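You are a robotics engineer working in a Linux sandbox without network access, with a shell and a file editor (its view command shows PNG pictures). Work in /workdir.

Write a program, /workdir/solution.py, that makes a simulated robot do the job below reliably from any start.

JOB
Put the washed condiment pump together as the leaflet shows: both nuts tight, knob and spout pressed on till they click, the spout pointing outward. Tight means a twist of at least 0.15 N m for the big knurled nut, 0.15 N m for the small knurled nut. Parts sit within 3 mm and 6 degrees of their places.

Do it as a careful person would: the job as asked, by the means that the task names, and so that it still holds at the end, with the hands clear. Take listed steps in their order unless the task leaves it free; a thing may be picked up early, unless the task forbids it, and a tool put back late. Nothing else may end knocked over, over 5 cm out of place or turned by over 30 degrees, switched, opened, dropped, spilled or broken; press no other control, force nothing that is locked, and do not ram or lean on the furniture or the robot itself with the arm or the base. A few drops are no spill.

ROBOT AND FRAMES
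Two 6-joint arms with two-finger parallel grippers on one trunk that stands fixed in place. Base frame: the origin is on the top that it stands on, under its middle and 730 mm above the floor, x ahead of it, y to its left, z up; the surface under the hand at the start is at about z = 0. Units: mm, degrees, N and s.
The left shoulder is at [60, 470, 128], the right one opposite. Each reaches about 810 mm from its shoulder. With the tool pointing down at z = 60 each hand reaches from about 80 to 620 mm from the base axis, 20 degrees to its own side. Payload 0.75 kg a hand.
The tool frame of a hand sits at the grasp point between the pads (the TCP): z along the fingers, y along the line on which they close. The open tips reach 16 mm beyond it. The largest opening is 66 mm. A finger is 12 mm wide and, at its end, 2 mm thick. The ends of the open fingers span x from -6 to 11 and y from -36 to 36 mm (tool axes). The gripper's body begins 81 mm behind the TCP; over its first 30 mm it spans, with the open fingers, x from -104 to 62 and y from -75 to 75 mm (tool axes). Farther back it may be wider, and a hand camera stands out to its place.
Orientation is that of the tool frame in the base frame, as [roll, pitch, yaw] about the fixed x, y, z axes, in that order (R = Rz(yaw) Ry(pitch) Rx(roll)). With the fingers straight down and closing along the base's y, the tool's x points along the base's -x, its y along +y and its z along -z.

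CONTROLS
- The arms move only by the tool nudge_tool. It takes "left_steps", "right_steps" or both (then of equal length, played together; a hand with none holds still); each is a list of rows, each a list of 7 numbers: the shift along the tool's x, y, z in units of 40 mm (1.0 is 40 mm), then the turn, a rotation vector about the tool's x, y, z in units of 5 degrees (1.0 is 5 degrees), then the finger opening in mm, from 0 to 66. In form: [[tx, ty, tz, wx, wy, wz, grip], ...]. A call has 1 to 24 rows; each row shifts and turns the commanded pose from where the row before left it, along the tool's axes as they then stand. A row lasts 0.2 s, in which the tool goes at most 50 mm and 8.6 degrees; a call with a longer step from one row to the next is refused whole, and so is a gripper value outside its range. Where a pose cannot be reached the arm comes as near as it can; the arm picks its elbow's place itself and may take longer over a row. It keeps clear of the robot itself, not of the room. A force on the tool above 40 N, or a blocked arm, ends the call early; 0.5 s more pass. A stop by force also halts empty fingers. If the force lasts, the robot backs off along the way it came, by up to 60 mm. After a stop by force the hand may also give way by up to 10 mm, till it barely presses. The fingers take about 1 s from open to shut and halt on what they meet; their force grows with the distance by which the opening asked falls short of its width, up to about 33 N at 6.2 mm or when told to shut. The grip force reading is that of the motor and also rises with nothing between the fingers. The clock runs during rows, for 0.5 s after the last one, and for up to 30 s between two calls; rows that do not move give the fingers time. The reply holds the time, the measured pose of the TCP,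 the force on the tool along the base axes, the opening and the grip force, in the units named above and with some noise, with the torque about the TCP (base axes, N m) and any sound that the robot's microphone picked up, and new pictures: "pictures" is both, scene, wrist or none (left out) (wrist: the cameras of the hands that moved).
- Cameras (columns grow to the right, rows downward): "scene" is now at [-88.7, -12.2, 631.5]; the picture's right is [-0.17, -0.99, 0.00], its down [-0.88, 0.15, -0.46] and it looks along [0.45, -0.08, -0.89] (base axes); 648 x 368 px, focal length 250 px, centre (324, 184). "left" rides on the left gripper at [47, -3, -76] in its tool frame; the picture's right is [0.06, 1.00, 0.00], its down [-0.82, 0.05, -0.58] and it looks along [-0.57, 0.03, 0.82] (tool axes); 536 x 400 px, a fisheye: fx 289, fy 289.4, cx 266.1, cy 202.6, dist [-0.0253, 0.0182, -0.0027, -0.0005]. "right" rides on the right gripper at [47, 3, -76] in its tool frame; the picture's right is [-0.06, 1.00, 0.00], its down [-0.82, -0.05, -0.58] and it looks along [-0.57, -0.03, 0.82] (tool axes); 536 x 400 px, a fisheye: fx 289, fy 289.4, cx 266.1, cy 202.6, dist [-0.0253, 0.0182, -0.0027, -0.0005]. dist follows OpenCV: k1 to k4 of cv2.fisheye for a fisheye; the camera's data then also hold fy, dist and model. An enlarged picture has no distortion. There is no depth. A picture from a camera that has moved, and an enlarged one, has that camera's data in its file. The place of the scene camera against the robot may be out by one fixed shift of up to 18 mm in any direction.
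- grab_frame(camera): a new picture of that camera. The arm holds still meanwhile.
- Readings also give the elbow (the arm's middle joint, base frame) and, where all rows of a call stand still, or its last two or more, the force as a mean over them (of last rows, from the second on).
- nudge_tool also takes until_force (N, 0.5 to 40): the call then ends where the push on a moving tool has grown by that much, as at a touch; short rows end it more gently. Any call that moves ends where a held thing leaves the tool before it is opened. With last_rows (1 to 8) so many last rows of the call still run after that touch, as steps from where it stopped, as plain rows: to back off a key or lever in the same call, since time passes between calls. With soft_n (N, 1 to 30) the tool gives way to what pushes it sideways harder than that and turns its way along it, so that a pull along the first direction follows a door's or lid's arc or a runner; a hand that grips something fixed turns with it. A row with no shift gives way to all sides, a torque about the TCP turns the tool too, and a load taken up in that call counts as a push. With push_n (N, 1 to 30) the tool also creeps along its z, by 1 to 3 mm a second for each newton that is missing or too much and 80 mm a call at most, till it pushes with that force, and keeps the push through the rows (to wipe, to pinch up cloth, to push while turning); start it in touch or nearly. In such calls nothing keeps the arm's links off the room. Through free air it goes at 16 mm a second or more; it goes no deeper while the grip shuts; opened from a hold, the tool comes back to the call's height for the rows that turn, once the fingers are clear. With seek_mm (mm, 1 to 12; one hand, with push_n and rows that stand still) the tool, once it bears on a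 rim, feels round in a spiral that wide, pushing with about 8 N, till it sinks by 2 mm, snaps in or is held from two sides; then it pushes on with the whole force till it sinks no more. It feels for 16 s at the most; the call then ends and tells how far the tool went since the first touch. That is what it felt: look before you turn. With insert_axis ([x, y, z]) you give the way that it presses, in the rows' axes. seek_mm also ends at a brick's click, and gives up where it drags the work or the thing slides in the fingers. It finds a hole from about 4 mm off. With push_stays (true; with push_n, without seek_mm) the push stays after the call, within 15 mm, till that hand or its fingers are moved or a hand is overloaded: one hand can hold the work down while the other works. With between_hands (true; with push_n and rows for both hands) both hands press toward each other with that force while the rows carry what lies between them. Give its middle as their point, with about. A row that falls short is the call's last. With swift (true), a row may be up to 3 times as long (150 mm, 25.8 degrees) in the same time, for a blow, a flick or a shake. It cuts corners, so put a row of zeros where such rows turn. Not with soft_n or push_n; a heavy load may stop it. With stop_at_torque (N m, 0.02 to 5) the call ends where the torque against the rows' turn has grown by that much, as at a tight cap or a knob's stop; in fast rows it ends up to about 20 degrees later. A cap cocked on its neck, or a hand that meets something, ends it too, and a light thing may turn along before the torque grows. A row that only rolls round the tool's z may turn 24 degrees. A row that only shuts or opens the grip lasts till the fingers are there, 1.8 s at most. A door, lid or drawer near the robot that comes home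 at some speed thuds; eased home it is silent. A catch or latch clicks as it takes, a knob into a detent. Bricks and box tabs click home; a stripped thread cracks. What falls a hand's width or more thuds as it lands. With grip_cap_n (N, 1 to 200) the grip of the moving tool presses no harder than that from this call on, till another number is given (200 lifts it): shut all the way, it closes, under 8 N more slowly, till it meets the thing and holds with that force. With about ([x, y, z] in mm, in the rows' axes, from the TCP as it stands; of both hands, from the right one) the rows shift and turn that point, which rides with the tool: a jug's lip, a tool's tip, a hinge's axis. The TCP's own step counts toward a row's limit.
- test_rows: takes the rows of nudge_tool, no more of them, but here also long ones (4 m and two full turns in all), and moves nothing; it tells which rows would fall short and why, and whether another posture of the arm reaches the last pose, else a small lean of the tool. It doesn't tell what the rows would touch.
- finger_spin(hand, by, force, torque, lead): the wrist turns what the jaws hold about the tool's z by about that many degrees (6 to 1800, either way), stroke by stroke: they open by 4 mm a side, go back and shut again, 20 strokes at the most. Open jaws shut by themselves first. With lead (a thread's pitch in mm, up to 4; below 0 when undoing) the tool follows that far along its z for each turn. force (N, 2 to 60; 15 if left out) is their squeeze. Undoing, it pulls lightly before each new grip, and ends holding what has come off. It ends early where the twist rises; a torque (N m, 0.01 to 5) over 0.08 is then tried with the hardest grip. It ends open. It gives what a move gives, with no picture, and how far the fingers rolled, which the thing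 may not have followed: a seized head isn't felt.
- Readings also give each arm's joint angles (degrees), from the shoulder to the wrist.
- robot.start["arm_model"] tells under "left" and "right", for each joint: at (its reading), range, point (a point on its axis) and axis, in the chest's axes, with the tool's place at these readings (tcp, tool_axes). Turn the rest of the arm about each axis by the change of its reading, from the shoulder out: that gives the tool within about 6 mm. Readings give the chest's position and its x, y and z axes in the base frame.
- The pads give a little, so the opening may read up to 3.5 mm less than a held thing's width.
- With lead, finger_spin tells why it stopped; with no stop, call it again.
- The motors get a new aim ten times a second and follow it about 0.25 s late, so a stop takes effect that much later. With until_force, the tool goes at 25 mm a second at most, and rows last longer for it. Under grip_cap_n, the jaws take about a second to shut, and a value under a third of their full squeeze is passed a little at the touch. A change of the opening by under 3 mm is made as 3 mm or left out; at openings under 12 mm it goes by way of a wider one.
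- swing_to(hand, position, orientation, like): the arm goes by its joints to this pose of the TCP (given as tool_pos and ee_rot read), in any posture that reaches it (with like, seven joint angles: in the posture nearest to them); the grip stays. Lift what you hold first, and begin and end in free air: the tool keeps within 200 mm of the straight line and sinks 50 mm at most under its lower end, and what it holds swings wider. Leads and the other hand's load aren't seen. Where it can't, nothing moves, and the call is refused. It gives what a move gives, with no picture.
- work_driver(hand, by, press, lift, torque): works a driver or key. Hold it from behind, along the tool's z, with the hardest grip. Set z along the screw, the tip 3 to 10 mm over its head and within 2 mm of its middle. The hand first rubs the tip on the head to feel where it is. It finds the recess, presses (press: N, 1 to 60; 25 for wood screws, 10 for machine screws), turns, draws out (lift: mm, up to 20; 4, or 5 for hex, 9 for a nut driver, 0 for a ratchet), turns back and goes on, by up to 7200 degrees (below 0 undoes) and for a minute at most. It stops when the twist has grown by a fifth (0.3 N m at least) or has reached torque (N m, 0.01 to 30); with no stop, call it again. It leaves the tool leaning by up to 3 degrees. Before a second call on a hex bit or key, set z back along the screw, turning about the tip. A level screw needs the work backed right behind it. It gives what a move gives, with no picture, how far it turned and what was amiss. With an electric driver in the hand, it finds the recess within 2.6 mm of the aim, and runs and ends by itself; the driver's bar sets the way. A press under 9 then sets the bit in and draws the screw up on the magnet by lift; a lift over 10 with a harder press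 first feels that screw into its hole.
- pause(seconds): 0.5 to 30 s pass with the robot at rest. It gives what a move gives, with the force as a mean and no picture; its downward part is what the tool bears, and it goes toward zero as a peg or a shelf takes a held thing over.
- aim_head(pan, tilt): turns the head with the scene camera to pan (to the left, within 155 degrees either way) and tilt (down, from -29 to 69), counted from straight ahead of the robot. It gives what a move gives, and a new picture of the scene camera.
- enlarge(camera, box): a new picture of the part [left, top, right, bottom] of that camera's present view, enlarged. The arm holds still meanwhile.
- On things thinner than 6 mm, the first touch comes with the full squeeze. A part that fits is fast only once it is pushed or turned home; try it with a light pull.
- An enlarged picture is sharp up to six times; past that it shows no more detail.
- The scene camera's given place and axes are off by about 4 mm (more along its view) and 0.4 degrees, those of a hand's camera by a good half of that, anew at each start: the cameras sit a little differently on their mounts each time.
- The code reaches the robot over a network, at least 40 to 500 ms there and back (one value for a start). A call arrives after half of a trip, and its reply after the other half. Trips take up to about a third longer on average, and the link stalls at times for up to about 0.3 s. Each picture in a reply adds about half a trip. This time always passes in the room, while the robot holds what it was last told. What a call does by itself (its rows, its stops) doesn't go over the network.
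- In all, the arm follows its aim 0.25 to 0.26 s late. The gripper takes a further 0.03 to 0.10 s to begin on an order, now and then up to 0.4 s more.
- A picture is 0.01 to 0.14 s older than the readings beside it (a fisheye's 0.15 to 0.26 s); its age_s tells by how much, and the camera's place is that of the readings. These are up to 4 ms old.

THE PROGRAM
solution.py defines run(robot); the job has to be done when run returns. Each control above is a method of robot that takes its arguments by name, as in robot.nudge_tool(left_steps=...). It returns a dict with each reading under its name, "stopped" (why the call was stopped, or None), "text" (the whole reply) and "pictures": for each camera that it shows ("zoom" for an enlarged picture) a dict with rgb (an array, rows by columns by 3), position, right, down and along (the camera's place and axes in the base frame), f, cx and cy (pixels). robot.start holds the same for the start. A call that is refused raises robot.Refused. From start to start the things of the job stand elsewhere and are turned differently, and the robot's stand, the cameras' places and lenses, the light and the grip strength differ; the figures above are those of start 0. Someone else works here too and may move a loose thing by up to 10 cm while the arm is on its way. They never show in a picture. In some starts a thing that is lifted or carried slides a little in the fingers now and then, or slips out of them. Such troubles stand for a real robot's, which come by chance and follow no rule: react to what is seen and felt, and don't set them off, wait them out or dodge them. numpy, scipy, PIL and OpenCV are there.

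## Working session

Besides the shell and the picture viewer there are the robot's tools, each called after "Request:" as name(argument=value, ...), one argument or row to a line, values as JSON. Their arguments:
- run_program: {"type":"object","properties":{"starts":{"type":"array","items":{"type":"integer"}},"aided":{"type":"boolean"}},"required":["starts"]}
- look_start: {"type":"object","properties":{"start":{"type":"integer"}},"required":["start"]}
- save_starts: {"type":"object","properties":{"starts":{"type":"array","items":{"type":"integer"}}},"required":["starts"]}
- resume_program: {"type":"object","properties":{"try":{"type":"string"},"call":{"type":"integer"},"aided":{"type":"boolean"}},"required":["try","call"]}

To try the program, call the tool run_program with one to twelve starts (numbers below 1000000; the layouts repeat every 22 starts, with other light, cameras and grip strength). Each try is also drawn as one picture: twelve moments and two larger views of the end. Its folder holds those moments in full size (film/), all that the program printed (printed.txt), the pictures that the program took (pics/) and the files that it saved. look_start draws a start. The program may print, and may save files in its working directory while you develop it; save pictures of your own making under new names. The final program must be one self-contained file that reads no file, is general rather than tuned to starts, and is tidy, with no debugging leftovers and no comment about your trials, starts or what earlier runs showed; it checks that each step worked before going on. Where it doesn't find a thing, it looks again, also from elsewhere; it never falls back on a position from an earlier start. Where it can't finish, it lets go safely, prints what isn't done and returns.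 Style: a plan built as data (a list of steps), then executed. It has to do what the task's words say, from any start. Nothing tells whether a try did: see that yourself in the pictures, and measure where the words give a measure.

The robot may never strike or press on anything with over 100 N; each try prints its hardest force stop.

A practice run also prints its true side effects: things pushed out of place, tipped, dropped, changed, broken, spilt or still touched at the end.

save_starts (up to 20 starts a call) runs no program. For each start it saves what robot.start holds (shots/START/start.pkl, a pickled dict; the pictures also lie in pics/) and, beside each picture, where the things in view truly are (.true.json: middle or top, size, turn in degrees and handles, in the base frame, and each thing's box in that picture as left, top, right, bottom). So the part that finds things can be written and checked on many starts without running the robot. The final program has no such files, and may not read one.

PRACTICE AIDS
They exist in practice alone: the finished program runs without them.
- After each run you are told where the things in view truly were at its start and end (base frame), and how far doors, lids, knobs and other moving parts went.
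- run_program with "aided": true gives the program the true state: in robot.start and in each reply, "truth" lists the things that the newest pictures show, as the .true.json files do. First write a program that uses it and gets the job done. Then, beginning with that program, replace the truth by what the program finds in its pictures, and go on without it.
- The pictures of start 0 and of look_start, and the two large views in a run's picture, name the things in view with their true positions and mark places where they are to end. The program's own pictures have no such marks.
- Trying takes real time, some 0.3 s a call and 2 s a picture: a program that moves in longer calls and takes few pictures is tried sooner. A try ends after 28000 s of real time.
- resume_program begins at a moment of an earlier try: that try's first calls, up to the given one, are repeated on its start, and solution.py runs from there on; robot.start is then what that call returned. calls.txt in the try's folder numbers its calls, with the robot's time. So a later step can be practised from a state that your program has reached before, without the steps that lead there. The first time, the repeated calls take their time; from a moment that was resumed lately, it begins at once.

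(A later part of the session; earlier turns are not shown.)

View /workdir/pics/det19.jpg

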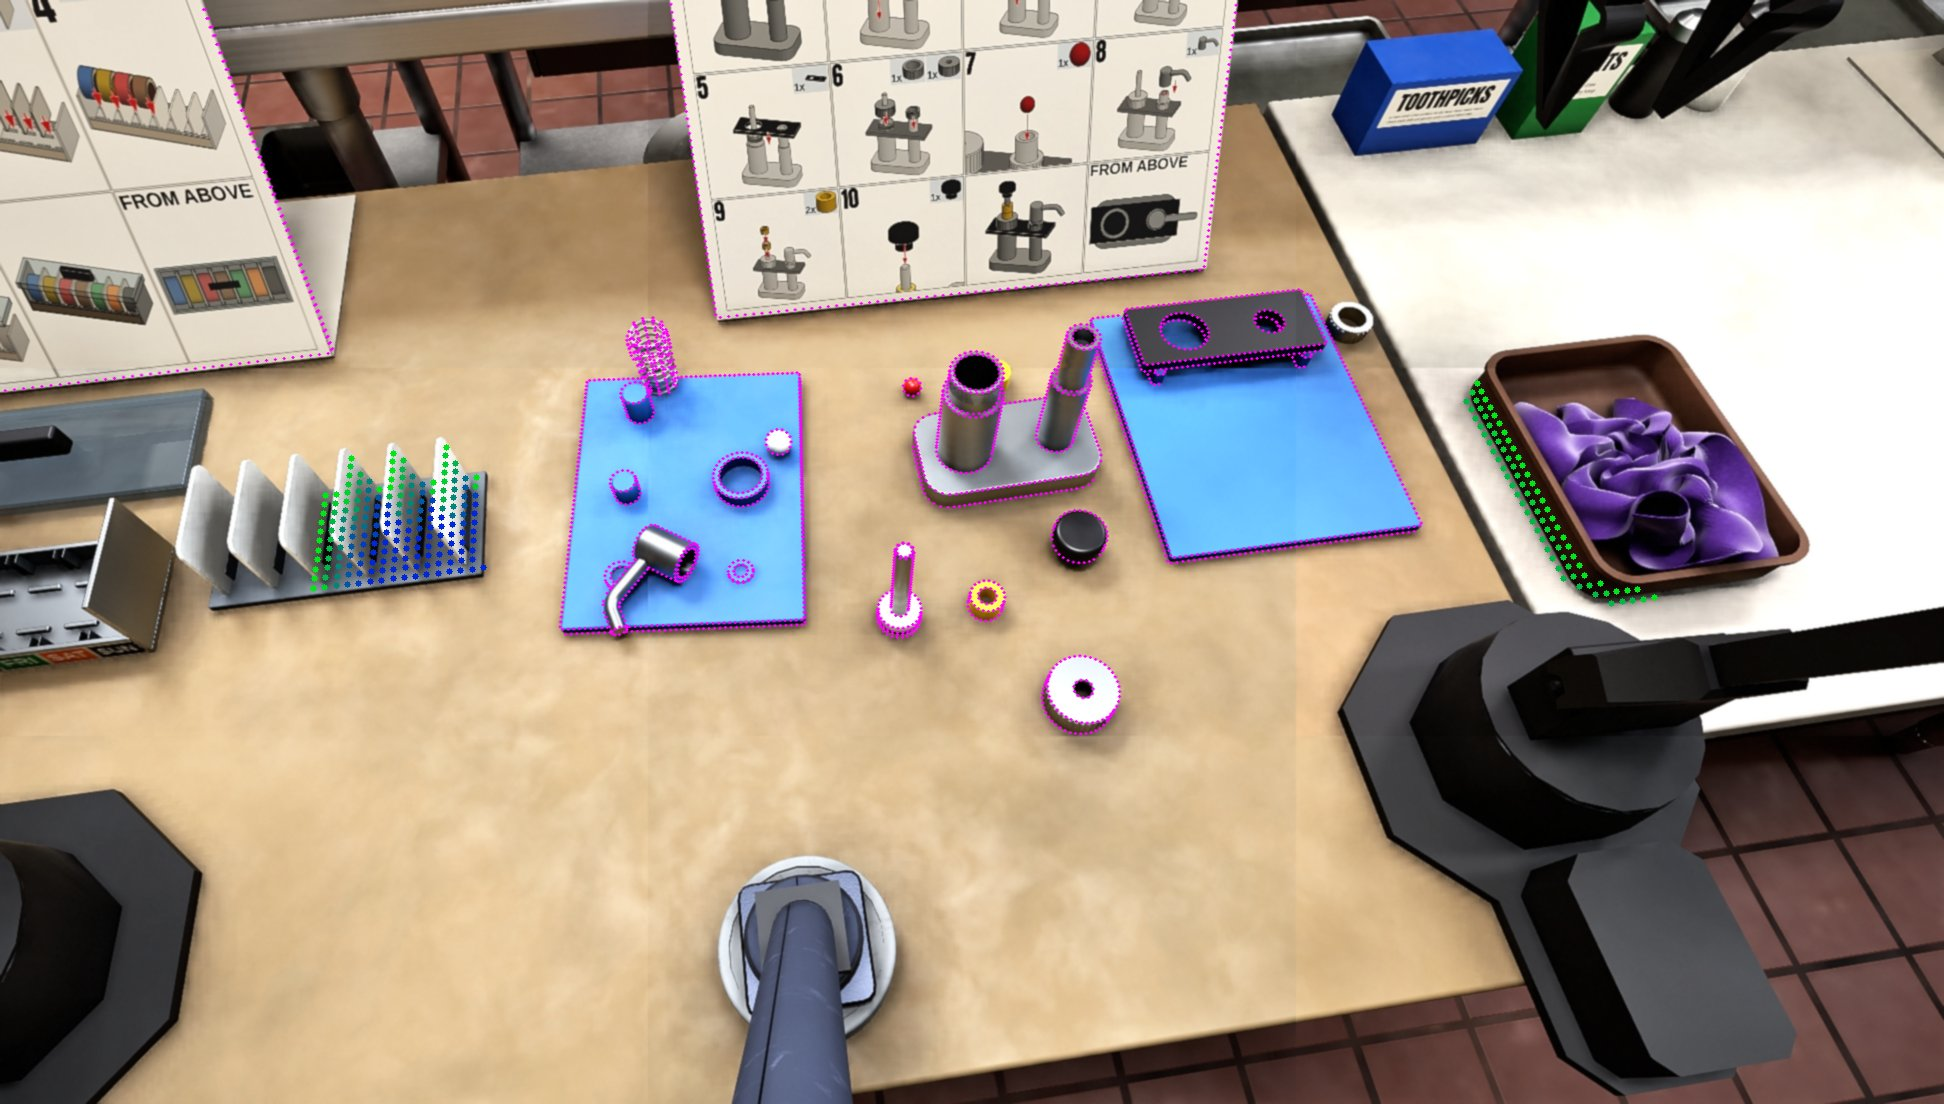

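Request:
run_program(
  starts=[1,2,3,4,5,12,19],
  aided=true,
)

```text
start 1: the program ran to its end; ended at 950 s after 542 calls; force stops 0; side effects: none; picture: runs/049_start1/film.png
truly, at the start (base frame, mm): pump body middle [254.0, -155.0, 64.0], turned -93.0 degrees; inlet ball middle [49.0, -101.0, 10.0], turned -164.0 degrees; spring middle [258.0, -260.0, 29.0], turned -168.0 degrees; plunger middle [202.0, -26.0, 57.0], turned -40.0 degrees; cover plate middle [390.0, -392.0, 24.0], turned -91.0 degrees; portion collar middle [389.0, -261.0, 8.0], turned -141.0 degrees; portion collar middle [328.0, -221.0, 8.0], turned 82.0 degrees; big knurled nut middle [215.0, -498.0, 16.0], turned 178.0 degrees; small knurled nut middle [125.0, -242.0, 7.0], turned 138.0 degrees; plunger knob middle [361.0, -165.0, 13.0], turned -177.0 degrees; pump spout middle [460.0, 120.0, 17.0], turned 157.0 degrees; dispenser lid middle [389.0, 540.0, 18.0], turned -90.0 degrees; leaflet middle [558.0, 540.0, 133.0], turned -90.0 degrees; divider middle [284.0, 379.0, 36.0], turned -90.0 degrees; drying board middle [316.0, -391.0, 10.0], turned -91.0 degrees; divider middle [284.0, 346.0, 36.0], turned -90.0 degrees
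truly, at the end (base frame, mm): pump body middle [246.0, -158.0, 64.0], turned -96.0 degrees; cover plate middle [247.0, -159.0, 89.0], turned -96.0 degrees; portion collar middle [250.0, -126.0, 121.0], turned -27.0 degrees; portion collar middle [250.0, -126.0, 136.0], turned 10.0 degrees; big knurled nut middle [250.0, -126.0, 103.0], turned -59.0 degrees; small knurled nut middle [242.0, -195.0, 100.0], turned -9.0 degrees; plunger knob middle [250.0, -125.0, 177.0], turned -49.0 degrees; pump spout middle [239.0, -222.0, 135.0], turned -97.0 degrees; divider middle [284.0, 379.0, 36.0], turned -90.0 degrees; dispenser lid middle [389.0, 540.0, 18.0], turned -90.0 degrees; divider middle [284.0, 346.0, 36.0], turned -90.0 degrees; label dispenser middle [254.0, 540.0, 35.0], turned -90.0 degrees; drying board middle [316.0, -391.0, 10.0], turned -91.0 degrees; divider middle [284.0, 313.0, 36.0], turned -90.0 degrees; leaflet middle [560.0, 551.0, 133.0], turned -89.0 degrees; divider middle [284.0, 280.0, 36.0], turned -90.0 degrees
put the spout on the riser: the arm does not reach there
The pump is put together.

start 2: the program ran to its end; ended at 1013 s after 581 calls; force stops 0; side effects: none; picture: runs/049_start2/film.png
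truly, at the start (base frame, mm): pump body middle [366.0, -185.0, 64.0], turned -77.0 degrees; inlet ball middle [336.0, -35.0, 18.0], turned 162.0 degrees; outlet ball middle [483.0, -164.0, 7.0], turned -165.0 degrees; spring middle [82.0, -18.0, 29.0], turned -61.0 degrees; plunger middle [415.0, -142.0, 11.0], turned 33.0 degrees; cover plate middle [429.0, -390.0, 24.0], turned -88.0 degrees; portion collar middle [181.0, -170.0, 8.0], turned -103.0 degrees; portion collar middle [282.0, -195.0, 8.0], turned -121.0 degrees; big knurled nut middle [468.0, -236.0, 11.0], turned 14.0 degrees; small knurled nut middle [152.0, -372.0, 7.0], turned -37.0 degrees; plunger knob middle [210.0, -313.0, 19.0], turned -88.0 degrees; pump spout middle [214.0, -9.0, 13.0], turned -114.0 degrees; divider middle [334.0, 380.0, 36.0], turned -90.0 degrees; dispenser lid middle [439.0, 540.0, 18.0], turned -90.0 degrees; divider middle [334.0, 347.0, 36.0], turned -90.0 degrees; label dispenser middle [304.0, 540.0, 35.0], turned -90.0 degrees
truly, at the end (base frame, mm): pump body middle [362.0, -188.0, 64.0], turned -82.0 degrees; outlet ball middle [367.0, -225.0, 124.0], turned -115.0 degrees; plunger middle [357.0, -155.0, 125.0], turned -172.0 degrees; cover plate middle [362.0, -189.0, 89.0], turned -82.0 degrees; portion collar middle [357.0, -156.0, 121.0], turned -125.0 degrees; portion collar middle [357.0, -156.0, 136.0], turned -52.0 degrees; big knurled nut middle [357.0, -156.0, 103.0], turned -110.0 degrees; small knurled nut middle [367.0, -225.0, 100.0], turned -49.0 degrees; plunger knob middle [357.0, -155.0, 177.0], turned 33.0 degrees; pump spout middle [373.0, -251.0, 135.0], turned -78.0 degrees; divider middle [334.0, 380.0, 36.0], turned -90.0 degrees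; label dispenser middle [304.0, 540.0, 35.0], turned -90.0 degrees; divider middle [334.0, 347.0, 36.0], turned -90.0 degrees; divider middle [334.0, 314.0, 36.0], turned -90.0 degrees; dispenser lid middle [439.0, 540.0, 18.0], turned -90.0 degrees; drying board middle [355.0, -393.0, 10.0], turned -88.0 degrees
put the knob on the rod: the knob is not where it was
put the knob on the rod: the knob has shifted in the fingers
The pump is put together.

start 3: the program ran to its end; ended at 910 s after 508 calls; force stops 0; side effects: none; picture: runs/049_start3/film.png
truly, at the start (base frame, mm): pump body middle [345.0, -238.0, 64.0], turned 62.0 degrees; inlet ball middle [234.0, 122.0, 10.0], turned 97.0 degrees; outlet ball middle [130.0, 59.0, 7.0], turned -106.0 degrees; spring middle [98.0, -27.0, 29.0], turned -177.0 degrees; plunger middle [326.0, -115.0, 49.0], turned 99.0 degrees; cover plate middle [389.0, -429.0, 24.0], turned -88.0 degrees; portion collar middle [236.0, -259.0, 8.0], turned -60.0 degrees; portion collar middle [241.0, -537.0, 12.0], turned -176.0 degrees; big knurled nut middle [169.0, -180.0, 11.0], turned 26.0 degrees; small knurled nut middle [313.0, -382.0, 15.0], turned -32.0 degrees; plunger knob middle [199.0, -349.0, 21.0], turned -31.0 degrees; pump spout middle [363.0, 127.0, 17.0], turned 174.0 degrees; leaflet middle [558.0, 490.0, 133.0], turned -90.0 degrees; dispenser lid middle [389.0, 490.0, 18.0], turned -90.0 degrees; drying board middle [315.0, -431.0, 10.0], turned -88.0 degrees; label dispenser middle [254.0, 490.0, 35.0], turned -90.0 degrees
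truly, at the end (base frame, mm): pump body middle [341.0, -240.0, 64.0], turned 61.0 degrees; plunger middle [325.0, -269.0, 125.0], turned 85.0 degrees; cover plate middle [342.0, -240.0, 89.0], turned 61.0 degrees; portion collar middle [325.0, -269.0, 121.0], turned 31.0 degrees; portion collar middle [325.0, -269.0, 136.0], turned -57.0 degrees; big knurled nut middle [325.0, -269.0, 103.0], turned 15.0 degrees; small knurled nut middle [359.0, -208.0, 100.0], turned 153.0 degrees; plunger knob middle [325.0, -269.0, 177.0], turned 44.0 degrees; pump spout middle [372.0, -185.0, 135.0], turned 61.0 degrees; dispenser lid middle [389.0, 490.0, 18.0], turned -90.0 degrees; label dispenser middle [254.0, 490.0, 35.0], turned -90.0 degrees; drying board middle [315.0, -431.0, 10.0], turned -88.0 degrees; divider middle [284.0, 330.0, 36.0], turned -90.0 degrees; leaflet middle [558.0, 490.0, 133.0], turned -90.0 degrees; divider middle [284.0, 297.0, 36.0], turned -90.0 degrees; divider middle [284.0, 264.0, 36.0], turned -90.0 degrees
The pump is put together.

start 4: the program ran to its end; ended at 1028 s after 572 calls; force stops 0; side effects: none; picture: runs/049_start4/film.png
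truly, at the start (base frame, mm): pump body middle [175.0, -127.0, 64.0], turned 92.0 degrees; outlet ball middle [430.0, -121.0, 7.0], turned 79.0 degrees; spring middle [345.0, -98.0, 29.0], turned 129.0 degrees; plunger middle [420.0, 201.0, 49.0], turned 132.0 degrees; cover plate middle [373.0, -398.0, 24.0], turned -88.0 degrees; portion collar middle [396.0, -165.0, 8.0], turned -86.0 degrees; portion collar middle [314.0, -296.0, 12.0], turned -165.0 degrees; big knurled nut middle [235.0, -250.0, 11.0], turned -33.0 degrees; small knurled nut middle [341.0, -168.0, 7.0], turned -162.0 degrees; plunger knob middle [546.0, -449.0, 13.0], turned 64.0 degrees; pump spout middle [401.0, 33.0, 19.0], turned 87.0 degrees; divider middle [334.0, 380.0, 36.0], turned -90.0 degrees; dispenser lid middle [439.0, 540.0, 18.0], turned -90.0 degrees; divider middle [334.0, 347.0, 36.0], turned -90.0 degrees; label dispenser middle [304.0, 540.0, 35.0], turned -90.0 degrees; divider middle [334.0, 314.0, 36.0], turned -90.0 degrees
truly, at the end (base frame, mm): pump body middle [168.0, -129.0, 64.0], turned 86.0 degrees; outlet ball middle [172.0, -92.0, 124.0], turned -12.0 degrees; plunger middle [166.0, -162.0, 125.0], turned 143.0 degrees; cover plate middle [169.0, -128.0, 89.0], turned 86.0 degrees; portion collar middle [166.0, -162.0, 121.0], turned 15.0 degrees; portion collar middle [166.0, -162.0, 136.0], turned 133.0 degrees; big knurled nut middle [166.0, -162.0, 103.0], turned -162.0 degrees; small knurled nut middle [171.0, -92.0, 100.0], turned 171.0 degrees; plunger knob middle [166.0, -162.0, 177.0], turned 14.0 degrees; pump spout middle [173.0, -65.0, 135.0], turned 87.0 degrees; divider middle [334.0, 380.0, 36.0], turned -90.0 degrees; label dispenser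 middle [304.0, 540.0, 35.0], turned -90.0 degrees; divider middle [334.0, 347.0, 36.0], turned -90.0 degrees; drying board middle [299.0, -401.0, 10.0], turned -88.0 degrees; divider middle [334.0, 314.0, 36.0], turned -90.0 degrees; dispenser lid middle [439.0, 540.0, 18.0], turned -90.0 degrees
The pump is put together.

start 5: the program ran to its end; ended at 751 s after 475 calls; force stops 0; side effects: none; picture: runs/049_start5/film.png
truly, at the start (base frame, mm): pump body middle [360.0, -182.0, 64.0], turned 160.0 degrees; inlet ball middle [291.0, 115.0, 18.0], turned -104.0 degrees; spring middle [307.0, -82.0, 29.0], turned -144.0 degrees; plunger middle [170.0, -130.0, 49.0], turned 74.0 degrees; cover plate middle [417.0, -376.0, 24.0], turned -88.0 degrees; portion collar middle [175.0, -343.0, 8.0], turned 110.0 degrees; portion collar middle [190.0, -394.0, 8.0], turned -81.0 degrees; big knurled nut middle [211.0, -457.0, 15.0], turned -48.0 degrees; small knurled nut middle [183.0, -195.0, 7.0], turned -49.0 degrees; plunger knob middle [347.0, -499.0, 13.0], turned -154.0 degrees; pump spout middle [288.0, -1.0, 19.0], turned -116.0 degrees; divider middle [334.0, 379.0, 36.0], turned -90.0 degrees; dispenser lid middle [439.0, 540.0, 18.0], turned -90.0 degrees; divider middle [334.0, 346.0, 36.0], turned -90.0 degrees; drying board middle [343.0, -378.0, 10.0], turned -88.0 degrees; label dispenser middle [304.0, 540.0, 35.0], turned -90.0 degrees
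truly, at the end (base frame, mm): pump body middle [358.0, -179.0, 64.0], turned 152.0 degrees; inlet ball middle [387.0, -193.0, 28.0], turned -161.0 degrees; plunger middle [387.0, -194.0, 125.0], turned 32.0 degrees; cover plate middle [358.0, -178.0, 89.0], turned 152.0 degrees; portion collar middle [388.0, -194.0, 121.0], turned -173.0 degrees; portion collar middle [387.0, -194.0, 136.0], turned 70.0 degrees; big knurled nut middle [387.0, -194.0, 103.0], turned 94.0 degrees; small knurled nut middle [325.0, -161.0, 100.0], turned 51.0 degrees; plunger knob middle [387.0, -194.0, 177.0], turned -78.0 degrees; pump spout middle [302.0, -148.0, 135.0], turned 151.0 degrees; divider middle [334.0, 379.0, 36.0], turned -90.0 degrees; label dispenser middle [304.0, 540.0, 35.0], turned -90.0 degrees; divider middle [334.0, 346.0, 36.0], turned -90.0 degrees; divider middle [334.0, 313.0, 36.0], turned -90.0 degrees; dispenser lid middle [439.0, 540.0, 18.0], turned -90.0 degrees; drying board middle [343.0, -378.0, 10.0], turned -88.0 degrees
put the second collar on the rod: the hand would come too near the robot's body
The pump is put together.

start 12: the program ran to its end; ended at 926 s after 523 calls; force stops 0; side effects: none; picture: runs/049_start12/film.png
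truly, at the start (base frame, mm): pump body middle [399.0, -200.0, 64.0], turned 36.0 degrees; inlet ball middle [450.0, 142.0, 10.0], turned -51.0 degrees; outlet ball middle [405.0, 203.0, 7.0], turned 14.0 degrees; spring middle [211.0, -110.0, 14.0], turned 177.0 degrees; plunger middle [215.0, 145.0, 49.0], turned 3.0 degrees; cover plate middle [418.0, -385.0, 24.0], turned -90.0 degrees; portion collar middle [265.0, -245.0, 8.0], turned 146.0 degrees; portion collar middle [268.0, -295.0, 16.0], turned -107.0 degrees; big knurled nut middle [189.0, -167.0, 11.0], turned -161.0 degrees; small knurled nut middle [133.0, -343.0, 7.0], turned 151.0 degrees; plunger knob middle [566.0, -432.0, 13.0], turned 137.0 degrees; pump spout middle [274.0, 59.0, 19.0], turned 10.0 degrees; divider middle [334.0, 379.0, 36.0], turned -90.0 degrees; dispenser lid middle [439.0, 540.0, 18.0], turned -90.0 degrees; divider middle [334.0, 346.0, 36.0], turned -90.0 degrees; drying board middle [344.0, -385.0, 10.0], turned -90.0 degrees
truly, at the end (base frame, mm): pump body middle [395.0, -204.0, 64.0], turned 33.0 degrees; outlet ball middle [426.0, -185.0, 124.0], turned -74.0 degrees; plunger middle [367.0, -222.0, 125.0], turned -41.0 degrees; cover plate middle [395.0, -204.0, 89.0], turned 33.0 degrees; portion collar middle [367.0, -222.0, 121.0], turned 123.0 degrees; portion collar middle [367.0, -222.0, 136.0], turned 33.0 degrees; big knurled nut middle [367.0, -222.0, 103.0], turned -80.0 degrees; small knurled nut middle [426.0, -185.0, 100.0], turned -13.0 degrees; plunger knob middle [367.0, -222.0, 177.0], turned 80.0 degrees; pump spout middle [448.0, -169.0, 135.0], turned 34.0 degrees; divider middle [334.0, 379.0, 36.0], turned -90.0 degrees; label dispenser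 middle [304.0, 540.0, 35.0], turned -90.0 degrees; divider middle [334.0, 346.0, 36.0], turned -90.0 degrees; drying board middle [344.0, -385.0, 10.0], turned -90.0 degrees; dispenser lid middle [439.0, 540.0, 18.0], turned -90.0 degrees; divider middle [334.0, 313.0, 36.0], turned -90.0 degrees
lay the cover plate on: the right arm was stopped in row 6 (right hand): the held thing left the tool; the commanded pose is now the measured one
The pump is put together.

start 19: the program ran to its end; ended at 1002 s after 531 calls; force stops 0; side effects: none; picture: runs/049_start19/film.png
truly, at the start (base frame, mm): pump body middle [338.0, -191.0, 64.0], turned -88.0 degrees; inlet ball middle [364.0, -21.0, 18.0], turned 71.0 degrees; outlet ball middle [410.0, -132.0, 7.0], turned 92.0 degrees; spring middle [442.0, 66.0, 37.0], turned -131.0 degrees; plunger middle [213.0, -89.0, 49.0], turned 124.0 degrees; cover plate middle [418.0, -385.0, 24.0], turned -90.0 degrees; portion collar middle [215.0, -151.0, 8.0], turned 116.0 degrees; big knurled nut middle [136.0, -198.0, 11.0], turned -175.0 degrees; small knurled nut middle [424.0, -500.0, 7.0], turned -46.0 degrees; plunger knob middle [251.0, -225.0, 13.0], turned 96.0 degrees; pump spout middle [258.0, 86.0, 18.0], turned 144.0 degrees; divider middle [334.0, 380.0, 36.0], turned -90.0 degrees; dispenser lid middle [439.0, 540.0, 18.0], turned -90.0 degrees; divider middle [334.0, 347.0, 36.0], turned -90.0 degrees; drying board middle [344.0, -385.0, 10.0], turned -90.0 degrees; label dispenser middle [304.0, 540.0, 35.0], turned -90.0 degrees
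truly, at the end (base frame, mm): pump body middle [336.0, -192.0, 64.0], turned -90.0 degrees; plunger middle [336.0, -159.0, 125.0], turned 94.0 degrees; cover plate middle [337.0, -192.0, 89.0], turned -90.0 degrees; portion collar middle [336.0, -159.0, 121.0], turned 145.0 degrees; portion collar middle [336.0, -159.0, 136.0], turned -48.0 degrees; big knurled nut middle [336.0, -159.0, 103.0], turned 169.0 degrees; small knurled nut middle [336.0, -229.0, 100.0], turned 141.0 degrees; plunger knob middle [336.0, -159.0, 177.0], turned -174.0 degrees; pump spout middle [336.0, -256.0, 135.0], turned -89.0 degrees; divider middle [334.0, 380.0, 36.0], turned -90.0 degrees; label dispenser middle [304.0, 540.0, 35.0], turned -90.0 degrees; divider middle [334.0, 347.0, 36.0], turned -90.0 degrees; drying board middle [344.0, -385.0, 10.0], turned -90.0 degrees; divider middle [334.0, 314.0, 36.0], turned -90.0 degrees; dispenser lid middle [439.0, 540.0, 18.0], turned -90.0 degrees; divider middle [334.0, 281.0, 36.0], turned -90.0 degrees
put the small nut on the riser: the arm does not reach there
put the small nut on the riser: the small nut is not where it was
The pump is put together.
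```

```bash
cd /workdir; ls runs | tail -12; wc -l src/*; cat dev/show.sh; cat dev/build.py
```

```text
048_start12
048_start2
048_start3
048_start4
048_start5
049_start1
049_start12
049_start19
049_start2
049_start3
049_start4
049_start5
   107 src/10_geom.py
   295 src/20_shapes.py
   215 src/30_vision.py
    66 src/40_chain.py
    91 src/45_parts.py
   295 src/50_arm.py
   112 src/60_bench.py
   261 src/65_grasps.py
   242 src/70_search.py
   203 src/75_eyes.py
   229 src/80_hands.py
   295 src/90_job.py
  2411 total
#!/bin/bash
# show.sh 046 1 [extra -v regex]   (quiet lines dropped unless V=1)
F='inch miss|    held|TEXT|  cal 0.[5-9]|  pump 0.[5-9]|see_load.* 0.[7-9]|close_look.* 0.[7-9]|see_fitted plunger'
[ -n "$V" ] && F=zzzz
grep -v 'grab_frame taken' /workdir/runs/$1_start$2/log.txt | grep -vE "$F|${3:-zzzz}" | sed -E 's/ +/ /g; s/\[ /[/g; s/ \]/]/g; s/^\[([0-9]+) [0-9]+s\]/\1/; s/_[a-z_]*\.jpg//' | cut -c1-${W:-170}
import glob,sys
src=''.join(open(f).read() for f in sorted(glob.glob('/workdir/src/[0-9]*.py')))
for f in sys.argv[1:]: src+='\n\n'+open('/workdir/dev/'+f).read()
open('/workdir/solution.py','w').write(src); compile(src,'solution.py','exec'); print(len(src.splitlines()),'lines')
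```

```bash
cd /workdir; cat src/90_job*.py
```

```text
# ---------------------------------------------------------------------------
# The steps of the job.
# ---------------------------------------------------------------------------

Fitting = namedtuple("Fitting", "post release rest home entries")
Fitting.__doc__ = """How a part goes in: on which post; at what heights of its foot it is let go, comes
to rest, and is home; and past which narrow places."""
INTO_BARREL = Entry("body", BARREL + 107 * Z, 0 * Z, -1, (0, 0, 5))
OVER_RISER = Entry("body", RISER + 128 * Z, 0 * Z, 1, (8,))
OVER_ROD = Entry("plunger", 97.5 * Z, 0 * Z, 1, (0, 0, 8))
OVER_BARREL = INTO_BARREL._replace(side=1, tilts=(0, 5))
FITTINGS = {
    "inlet ball": Fitting(BARREL, 106, 18, 18, [INTO_BARREL._replace(tilts=())]),
    "spring": Fitting(BARREL, 68, 18, 18, [INTO_BARREL]),
    "plunger": Fitting(BARREL, 79, 76.2, 76.2, [INTO_BARREL]),
    "cover plate": Fitting(0 * Z, 87, 85, 85, [OVER_ROD._replace(lead=BARREL, tilts=()),
                                               OVER_RISER._replace(lead=RISER, tilts=(0, 0, 4)),
                                               OVER_BARREL._replace(lead=BARREL, tilts=(0, 0, 4))]),
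    "small nut": Fitting(RISER, 101, 99, 93, [OVER_RISER]),
    "big nut": Fitting(BARREL, 100, 99, 93, [OVER_ROD._replace(lead=17 * Z), OVER_BARREL]),
    "outlet ball": Fitting(RISER, 128.5, 117, 117, [OVER_RISER._replace(tilts=())]),
    "spout": Fitting(RISER, 118, 116, 114.5, [OVER_RISER]),
    "first collar": Fitting(BARREL, 116, 114, 114, [OVER_ROD]),
    "second collar": Fitting(BARREL, 131, 129, 129, [OVER_ROD]),
    "knob": Fitting(BARREL, 165, 164.5, 163.5, [OVER_ROD]),
}
SUNKEN = ("inlet ball", "spring", "outlet ball")
PITCH = 2.0
TIGHT = 0.3


class Job:
    def __init__(self, robot):
        self.link, self.bench = Link(robot), Bench()
        self.hands = Hands(self.link, self.bench)
        self.arm, self.eyes, self.planner = self.hands.main, self.hands.eyes, self.hands.planner
        self.snaps_before = 0

    def place(self, name, height):
        return self.bench.in_pump(FITTINGS[name].post + height * Z)

    def assume(self, name, height, yaw=0.0):
        self.bench.put(KINDS[name].thing.at(self.place(name, height) @ frame(R=turn(Z * yaw))))

    def misfit(self, name, height):
        """How far a part lies from its place at this height: a shift and a turn, in the body's axes."""
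        thing, place = self.bench.things[name], self.place(name, height)
        return difference(inverse(place) @ carried(thing.at(place), thing) @ place, np.eye(4))

    def find(self, _):
        """Finds the pump's parts, and all that stands near them."""
        for arm in self.hands.arms:
            self.hands.wake(arm)
        self.eyes.survey()
        self.hands.hunt(PARTS)

    def fetch(self, name, rise):
        """Gets a part into the main hand, if need be by way of the table or the other hand."""
        hands = self.hands
        for _ in range(8):
            hands.hunt(["body", name])
            choice, direct = self.planner.plan(name, self.place(name, FITTINGS[name].release), rise)
            T = hands.approach(choice)
            if T is not None:
                hands.pick(choice.arm, name, T)
                if direct:
                    return
                hands.put_down(choice)
        raise Setback(f"the {name} cannot be got hold of")

    def put_in(self, name):
        """Brings a part to its post, lets it go there, and sees that it has come to rest."""
        hands, arm, fitting = self.hands, self.arm, FITTINGS[name]
        if name not in self.bench.fitted:
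            self.snaps_before = self.link.snaps
            first = fitting.entries[0]
            rise = hands.mouth(first)[2, 3] + 20 - fitting.release
            if arm.held is None:
                self.fetch(name, rise)
            hands.hunt(["body"])
            choice = self.planner.carry(arm, [self.place(name, fitting.release)], 4, rise)
            if choice is NO_CHOICE:
                raise Setback(f"the {name} cannot be put in as it is held")
            T = hands.tool_for(arm, choice.goal, tool=choice.goal @ choice.grasp)
            beyond = -unit(T[:3, 0] * (1, 1, 0)) * (GRIPS[name].width / 2 + 5) * (name != "cover plate")
            hands.go(arm, shifted(T, rise * Z + beyond))
            self.eyes.take_bearings(arm)
            hands.look_in(arm, first, 1.5)
            if first.lead[2] or not first.tilts:
                arm.glide(hands.over(arm, first, first.lead[2] + 10))
            for entry in fitting.entries:
                hands.enter(arm, entry)
            arm.glide(hands.tool_for(arm, self.place(name, fitting.release)), 5, learn=0)
            self.bench.fitted.append(name)
            hands.let_go(arm, jaw_opening(name, 4))
        if not self.is_in(name, fitting.rest):
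            self.bench.fitted.remove(name)
            self.bench.doubted.add(name)
            raise Setback(f"the {name} has not come to rest in its place")

    def is_in(self, name, height):
        """Looks, from up to three sides, whether a part stands in the pump at this height."""
        if name in SUNKEN:
            return self.is_down_the_bore(name, height)
        yaw = bearing(-self.arm.tool[:3, 0])
        for side in (0, 120, 240):
            self.assume(name, height)
            if side:
                self.hands.look_at(self.arm, self.bench.things[name].middle, 165, (35,), yaw + side + vec(0, -30, 30))
            view = self.eyes.see_pump(self.arm, 1.5)
            shows = self.eyes.see_fitted(self.arm, view, name, spread(0.3, 0.3, 2, 0.7, 0.7, 2 * (name in UNSYMMETRIC) + 0.01))
            misfit = self.misfit(name, height)
            if shows and norm(misfit[:3]) < 3 and norm(misfit[3:5]) < 5:
                self.assume(name, height, misfit[5])
                return True
        return False

    def is_down_the_bore(self, name, height):
        """The same for a part that shows from above alone. The spring is too dark there: it must have
        sunk out of sight, and the plunger's height then tells that it is underneath."""
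        self.assume(name, height)
        if name == "spring":
            view = self.eyes.see_pump(self.arm, 1.5)
            stuck = self.bench.things[name].at(self.place(name, FITTINGS[name].release))
            return self.eyes.shows_in_barrel(view, stuck, 0.7) < PLAIN
        for yaws in (every(30), every(30, 180), range(180, 360, 30)):
            self.hands.look_at(self.arm, self.place(name, 128)[:3, 3], 125, yaws=yaws)
            view, ball = self.eyes.see_pump(self.arm, 1.5), self.bench.things[name]
            if is_red(view, ball) if KINDS[name].tone == "red" else self.eyes.shows_in_barrel(view, ball, 2.5) > SURE:
                return True
        return False

    def from_above(self, name, height, yaw, point=0 * Z):
        """The pose of the upright tool whose point is on a fitted part's axis, with the tips at a height."""
        R = turn(Z * yaw) @ DOWN
        return frame(apply(self.bench.things[name].T, height * Z) + TIP * Z - R @ point, R)

    def come_down(self, name, height, opening, yaws, point=0 * Z):
        """Takes the upright tool down to a fitted part. Returns its yaw."""
        arm, top = self.arm, KINDS[name].thing.cloud[:, 2].max()
        arm.grip = opening
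        T = self.planner.easiest(arm, [self.from_above(name, height, yaw, point) for yaw in yaws], -6)
        above = shifted(T, (top + 15 - height) * Z)
        self.hands.go(arm, above)
        self.eyes.take_bearings(arm)
        self.eyes.see_pump(arm)
        yaw = bearing(-T[:3, 0])
        arm.glide(self.from_above(name, height + 3, yaw, point))
        arm.settle(self.from_above(name, height, yaw, point), point, 1.0, tries=3)
        return yaw

    def screw(self, name):
        """Turns a nut down, stroke by stroke, till it is tight."""
        arm, fitting, opening = self.arm, FITTINGS[name], jaw_opening(name, 5)
        tips = GRIPS[name].heights[0] - BITE + 1
        self.come_down(name, tips, opening, every(30))
        for _ in range(9):
            arm.roll(-140 - arm.q[5])
            self.eyes.see_pump(arm, 1.5)
            arm.settle(self.from_above(name, tips, bearing(-arm.tool[:3, 0])), 0 * Z, 0.8, tries=3)
            arm.set_grip(0)
            if abs(arm.width - GRIPS[name].width) > 4:
                raise Setback(f"the fingers did not close on the {name}")
            left = self.misfit(name, fitting.home)[2]
            stopped = arm.roll(280, 23 if left > PITCH else 6, stop_at_torque=0.12)
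            tight = stopped and self.tighten()
            self.assume(name, fitting.home + max(left - PITCH * (arm.q[5] + 140) / 360, 0))
            arm.rest()
            arm.set_grip(opening)
            if tight:
                arm.glide(shifted(arm.tool, 30 * Z))
                if not self.is_in(name, fitting.home):
                    raise Setback(f"the {name} is stuck above its seat")
                return
        raise Setback(f"the {name} does not get tight")

    def tighten(self):
        """Twists the gripped nut a little further, holding the pump down by it. Tells whether it resists."""
        arm = self.arm
        arm.bear_down(arm.q, 20)
        for _ in range(8):
            arm.roll(2)
            if arm.reading("moment")[2] > TIGHT:
                return True
        return False

    def point_outward(self, name):
        """Turns the spout till it points away from the barrel."""
        arm, rest = self.arm, FITTINGS[name].rest
        for _ in range(5):
            yaws = bearing(self.bench.things["body"].T[:3, 0]) + vec(0, 180)
            self.hands.look_at(arm, apply(self.bench.things[name].T, (20, 0, 30)), 150, (10,), yaws)
            if not self.eyes.see_fitted(arm, self.eyes.see_pump(arm), name, spread(0.2, 0.2, 0.5, 0.3, 0.3, 2)):
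                raise Setback(f"the {name} does not show")
            astray = self.misfit(name, rest)[5]
            self.assume(name, rest, astray)
            if abs(astray) < 2:
                return
            self.come_down(name, 18, jaw_opening(name, 6), yaws + astray)
            arm.set_grip(0)
            arm.roll(astray, 1.5)
            arm.set_grip(jaw_opening(name, 6))
            self.assume(name, rest)
            arm.glide(shifted(arm.tool, 35 * Z))
        raise Setback(f"the {name} does not stay pointing outward")

    def press(self, name):
        """Presses on a part with the shut fingers, harder and harder, till it clicks."""
        arm, fitting = self.arm, FITTINGS[name]
        top = apply(KINDS[name].thing.T, KINDS[name].thing.shapes[0].high * Z)[2]
        if self.link.snaps == self.snaps_before:
            yaw = self.come_down(name, top + 3, 0, every(30), PAD)
            q = arm.postures(self.from_above(name, top, yaw, PAD))
            for newtons in range(6, 37, 3):
                arm.bear_down(q, newtons)
                if self.link.snaps > self.snaps_before or arm.reading("ft_force")[2] > 33:
                    break
            arm.bear_down(q, 3)
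            arm.glide(shifted(arm.tool, 35 * Z), learn=0)
            arm.set_grip(WIDEST)
        if self.link.snaps == self.snaps_before:
            raise Setback(f"the {name} has not clicked")
        if not self.is_in(name, fitting.home) or abs(self.misfit(name, fitting.home)[5]) > 6:
            raise Setback(f"the {name} does not sit as it should")

    def stand_clear(self, _):
        for arm in self.hands.arms:
            self.hands.park(arm)

    def recover(self, keep):
        """Gets the hands clear after a setback. The main hand may keep its load for another try."""
        for arm in self.hands.calibrated:
            self.hands.withdraw(arm)
            if arm.held is not None and not (keep and arm is self.arm):
                self.hands.hunt(["body"])
                self.hands.set_aside(arm)

    def carry_out(self, step):
        self.planner.spent.clear()
        for attempt in range(TRIES):
            try:
                if attempt:
                    self.recover(keep=attempt % 2)
                return step.action(self, step.part)
            except Setback as setback:
                print(f"{step.words}: {setback}")
        raise Impasse(f"{TRIES} tries have failed")

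    def give_up(self):
        """Lets go of everything as safely as can be, and takes the hands away."""
        for ending in (lambda: self.recover(keep=False),) * 2 + (lambda: self.stand_clear(None),):
            with contextlib.suppress(Setback, Impasse):
                ending()


# ---------------------------------------------------------------------------
# The plan, in the leaflet's order.
# ---------------------------------------------------------------------------

TRIES = 10
Step = namedtuple("Step", "words action part")
PLAN = [
    Step("find the parts", Job.find, None),
    Step("put the inlet ball into the barrel", Job.put_in, "inlet ball"),
    Step("put the spring into the barrel", Job.put_in, "spring"),
    Step("put the plunger into the barrel", Job.put_in, "plunger"),
    Step("lay the cover plate on", Job.put_in, "cover plate"),
    Step("put the small nut on the riser", Job.put_in, "small nut"),
    Step("tighten the small nut", Job.screw, "small nut"),
    Step("put the big nut on the barrel", Job.put_in, "big nut"),
    Step("tighten the big nut", Job.screw, "big nut"),
    Step("put the outlet ball into the riser", Job.put_in, "outlet ball"),
    Step("put the spout on the riser", Job.put_in, "spout"),
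    Step("point the spout outward", Job.point_outward, "spout"),
    Step("press the spout on", Job.press, "spout"),
    Step("put the first collar on the rod", Job.put_in, "first collar"),
    Step("put the second collar on the rod", Job.put_in, "second collar"),
    Step("put the knob on the rod", Job.put_in, "knob"),
    Step("press the knob on", Job.press, "knob"),
    Step("take the hands away", Job.stand_clear, None),
]


def run(robot):
    job = Job(robot)
    for number, step in enumerate(PLAN):
        try:
            job.carry_out(step)
        except Impasse as impasse:
            job.give_up()
            print(f"Gave up: {impasse}. Not done:", "; ".join(step.words for step in PLAN[number:]))
            return
    print("The pump is put together.")
```

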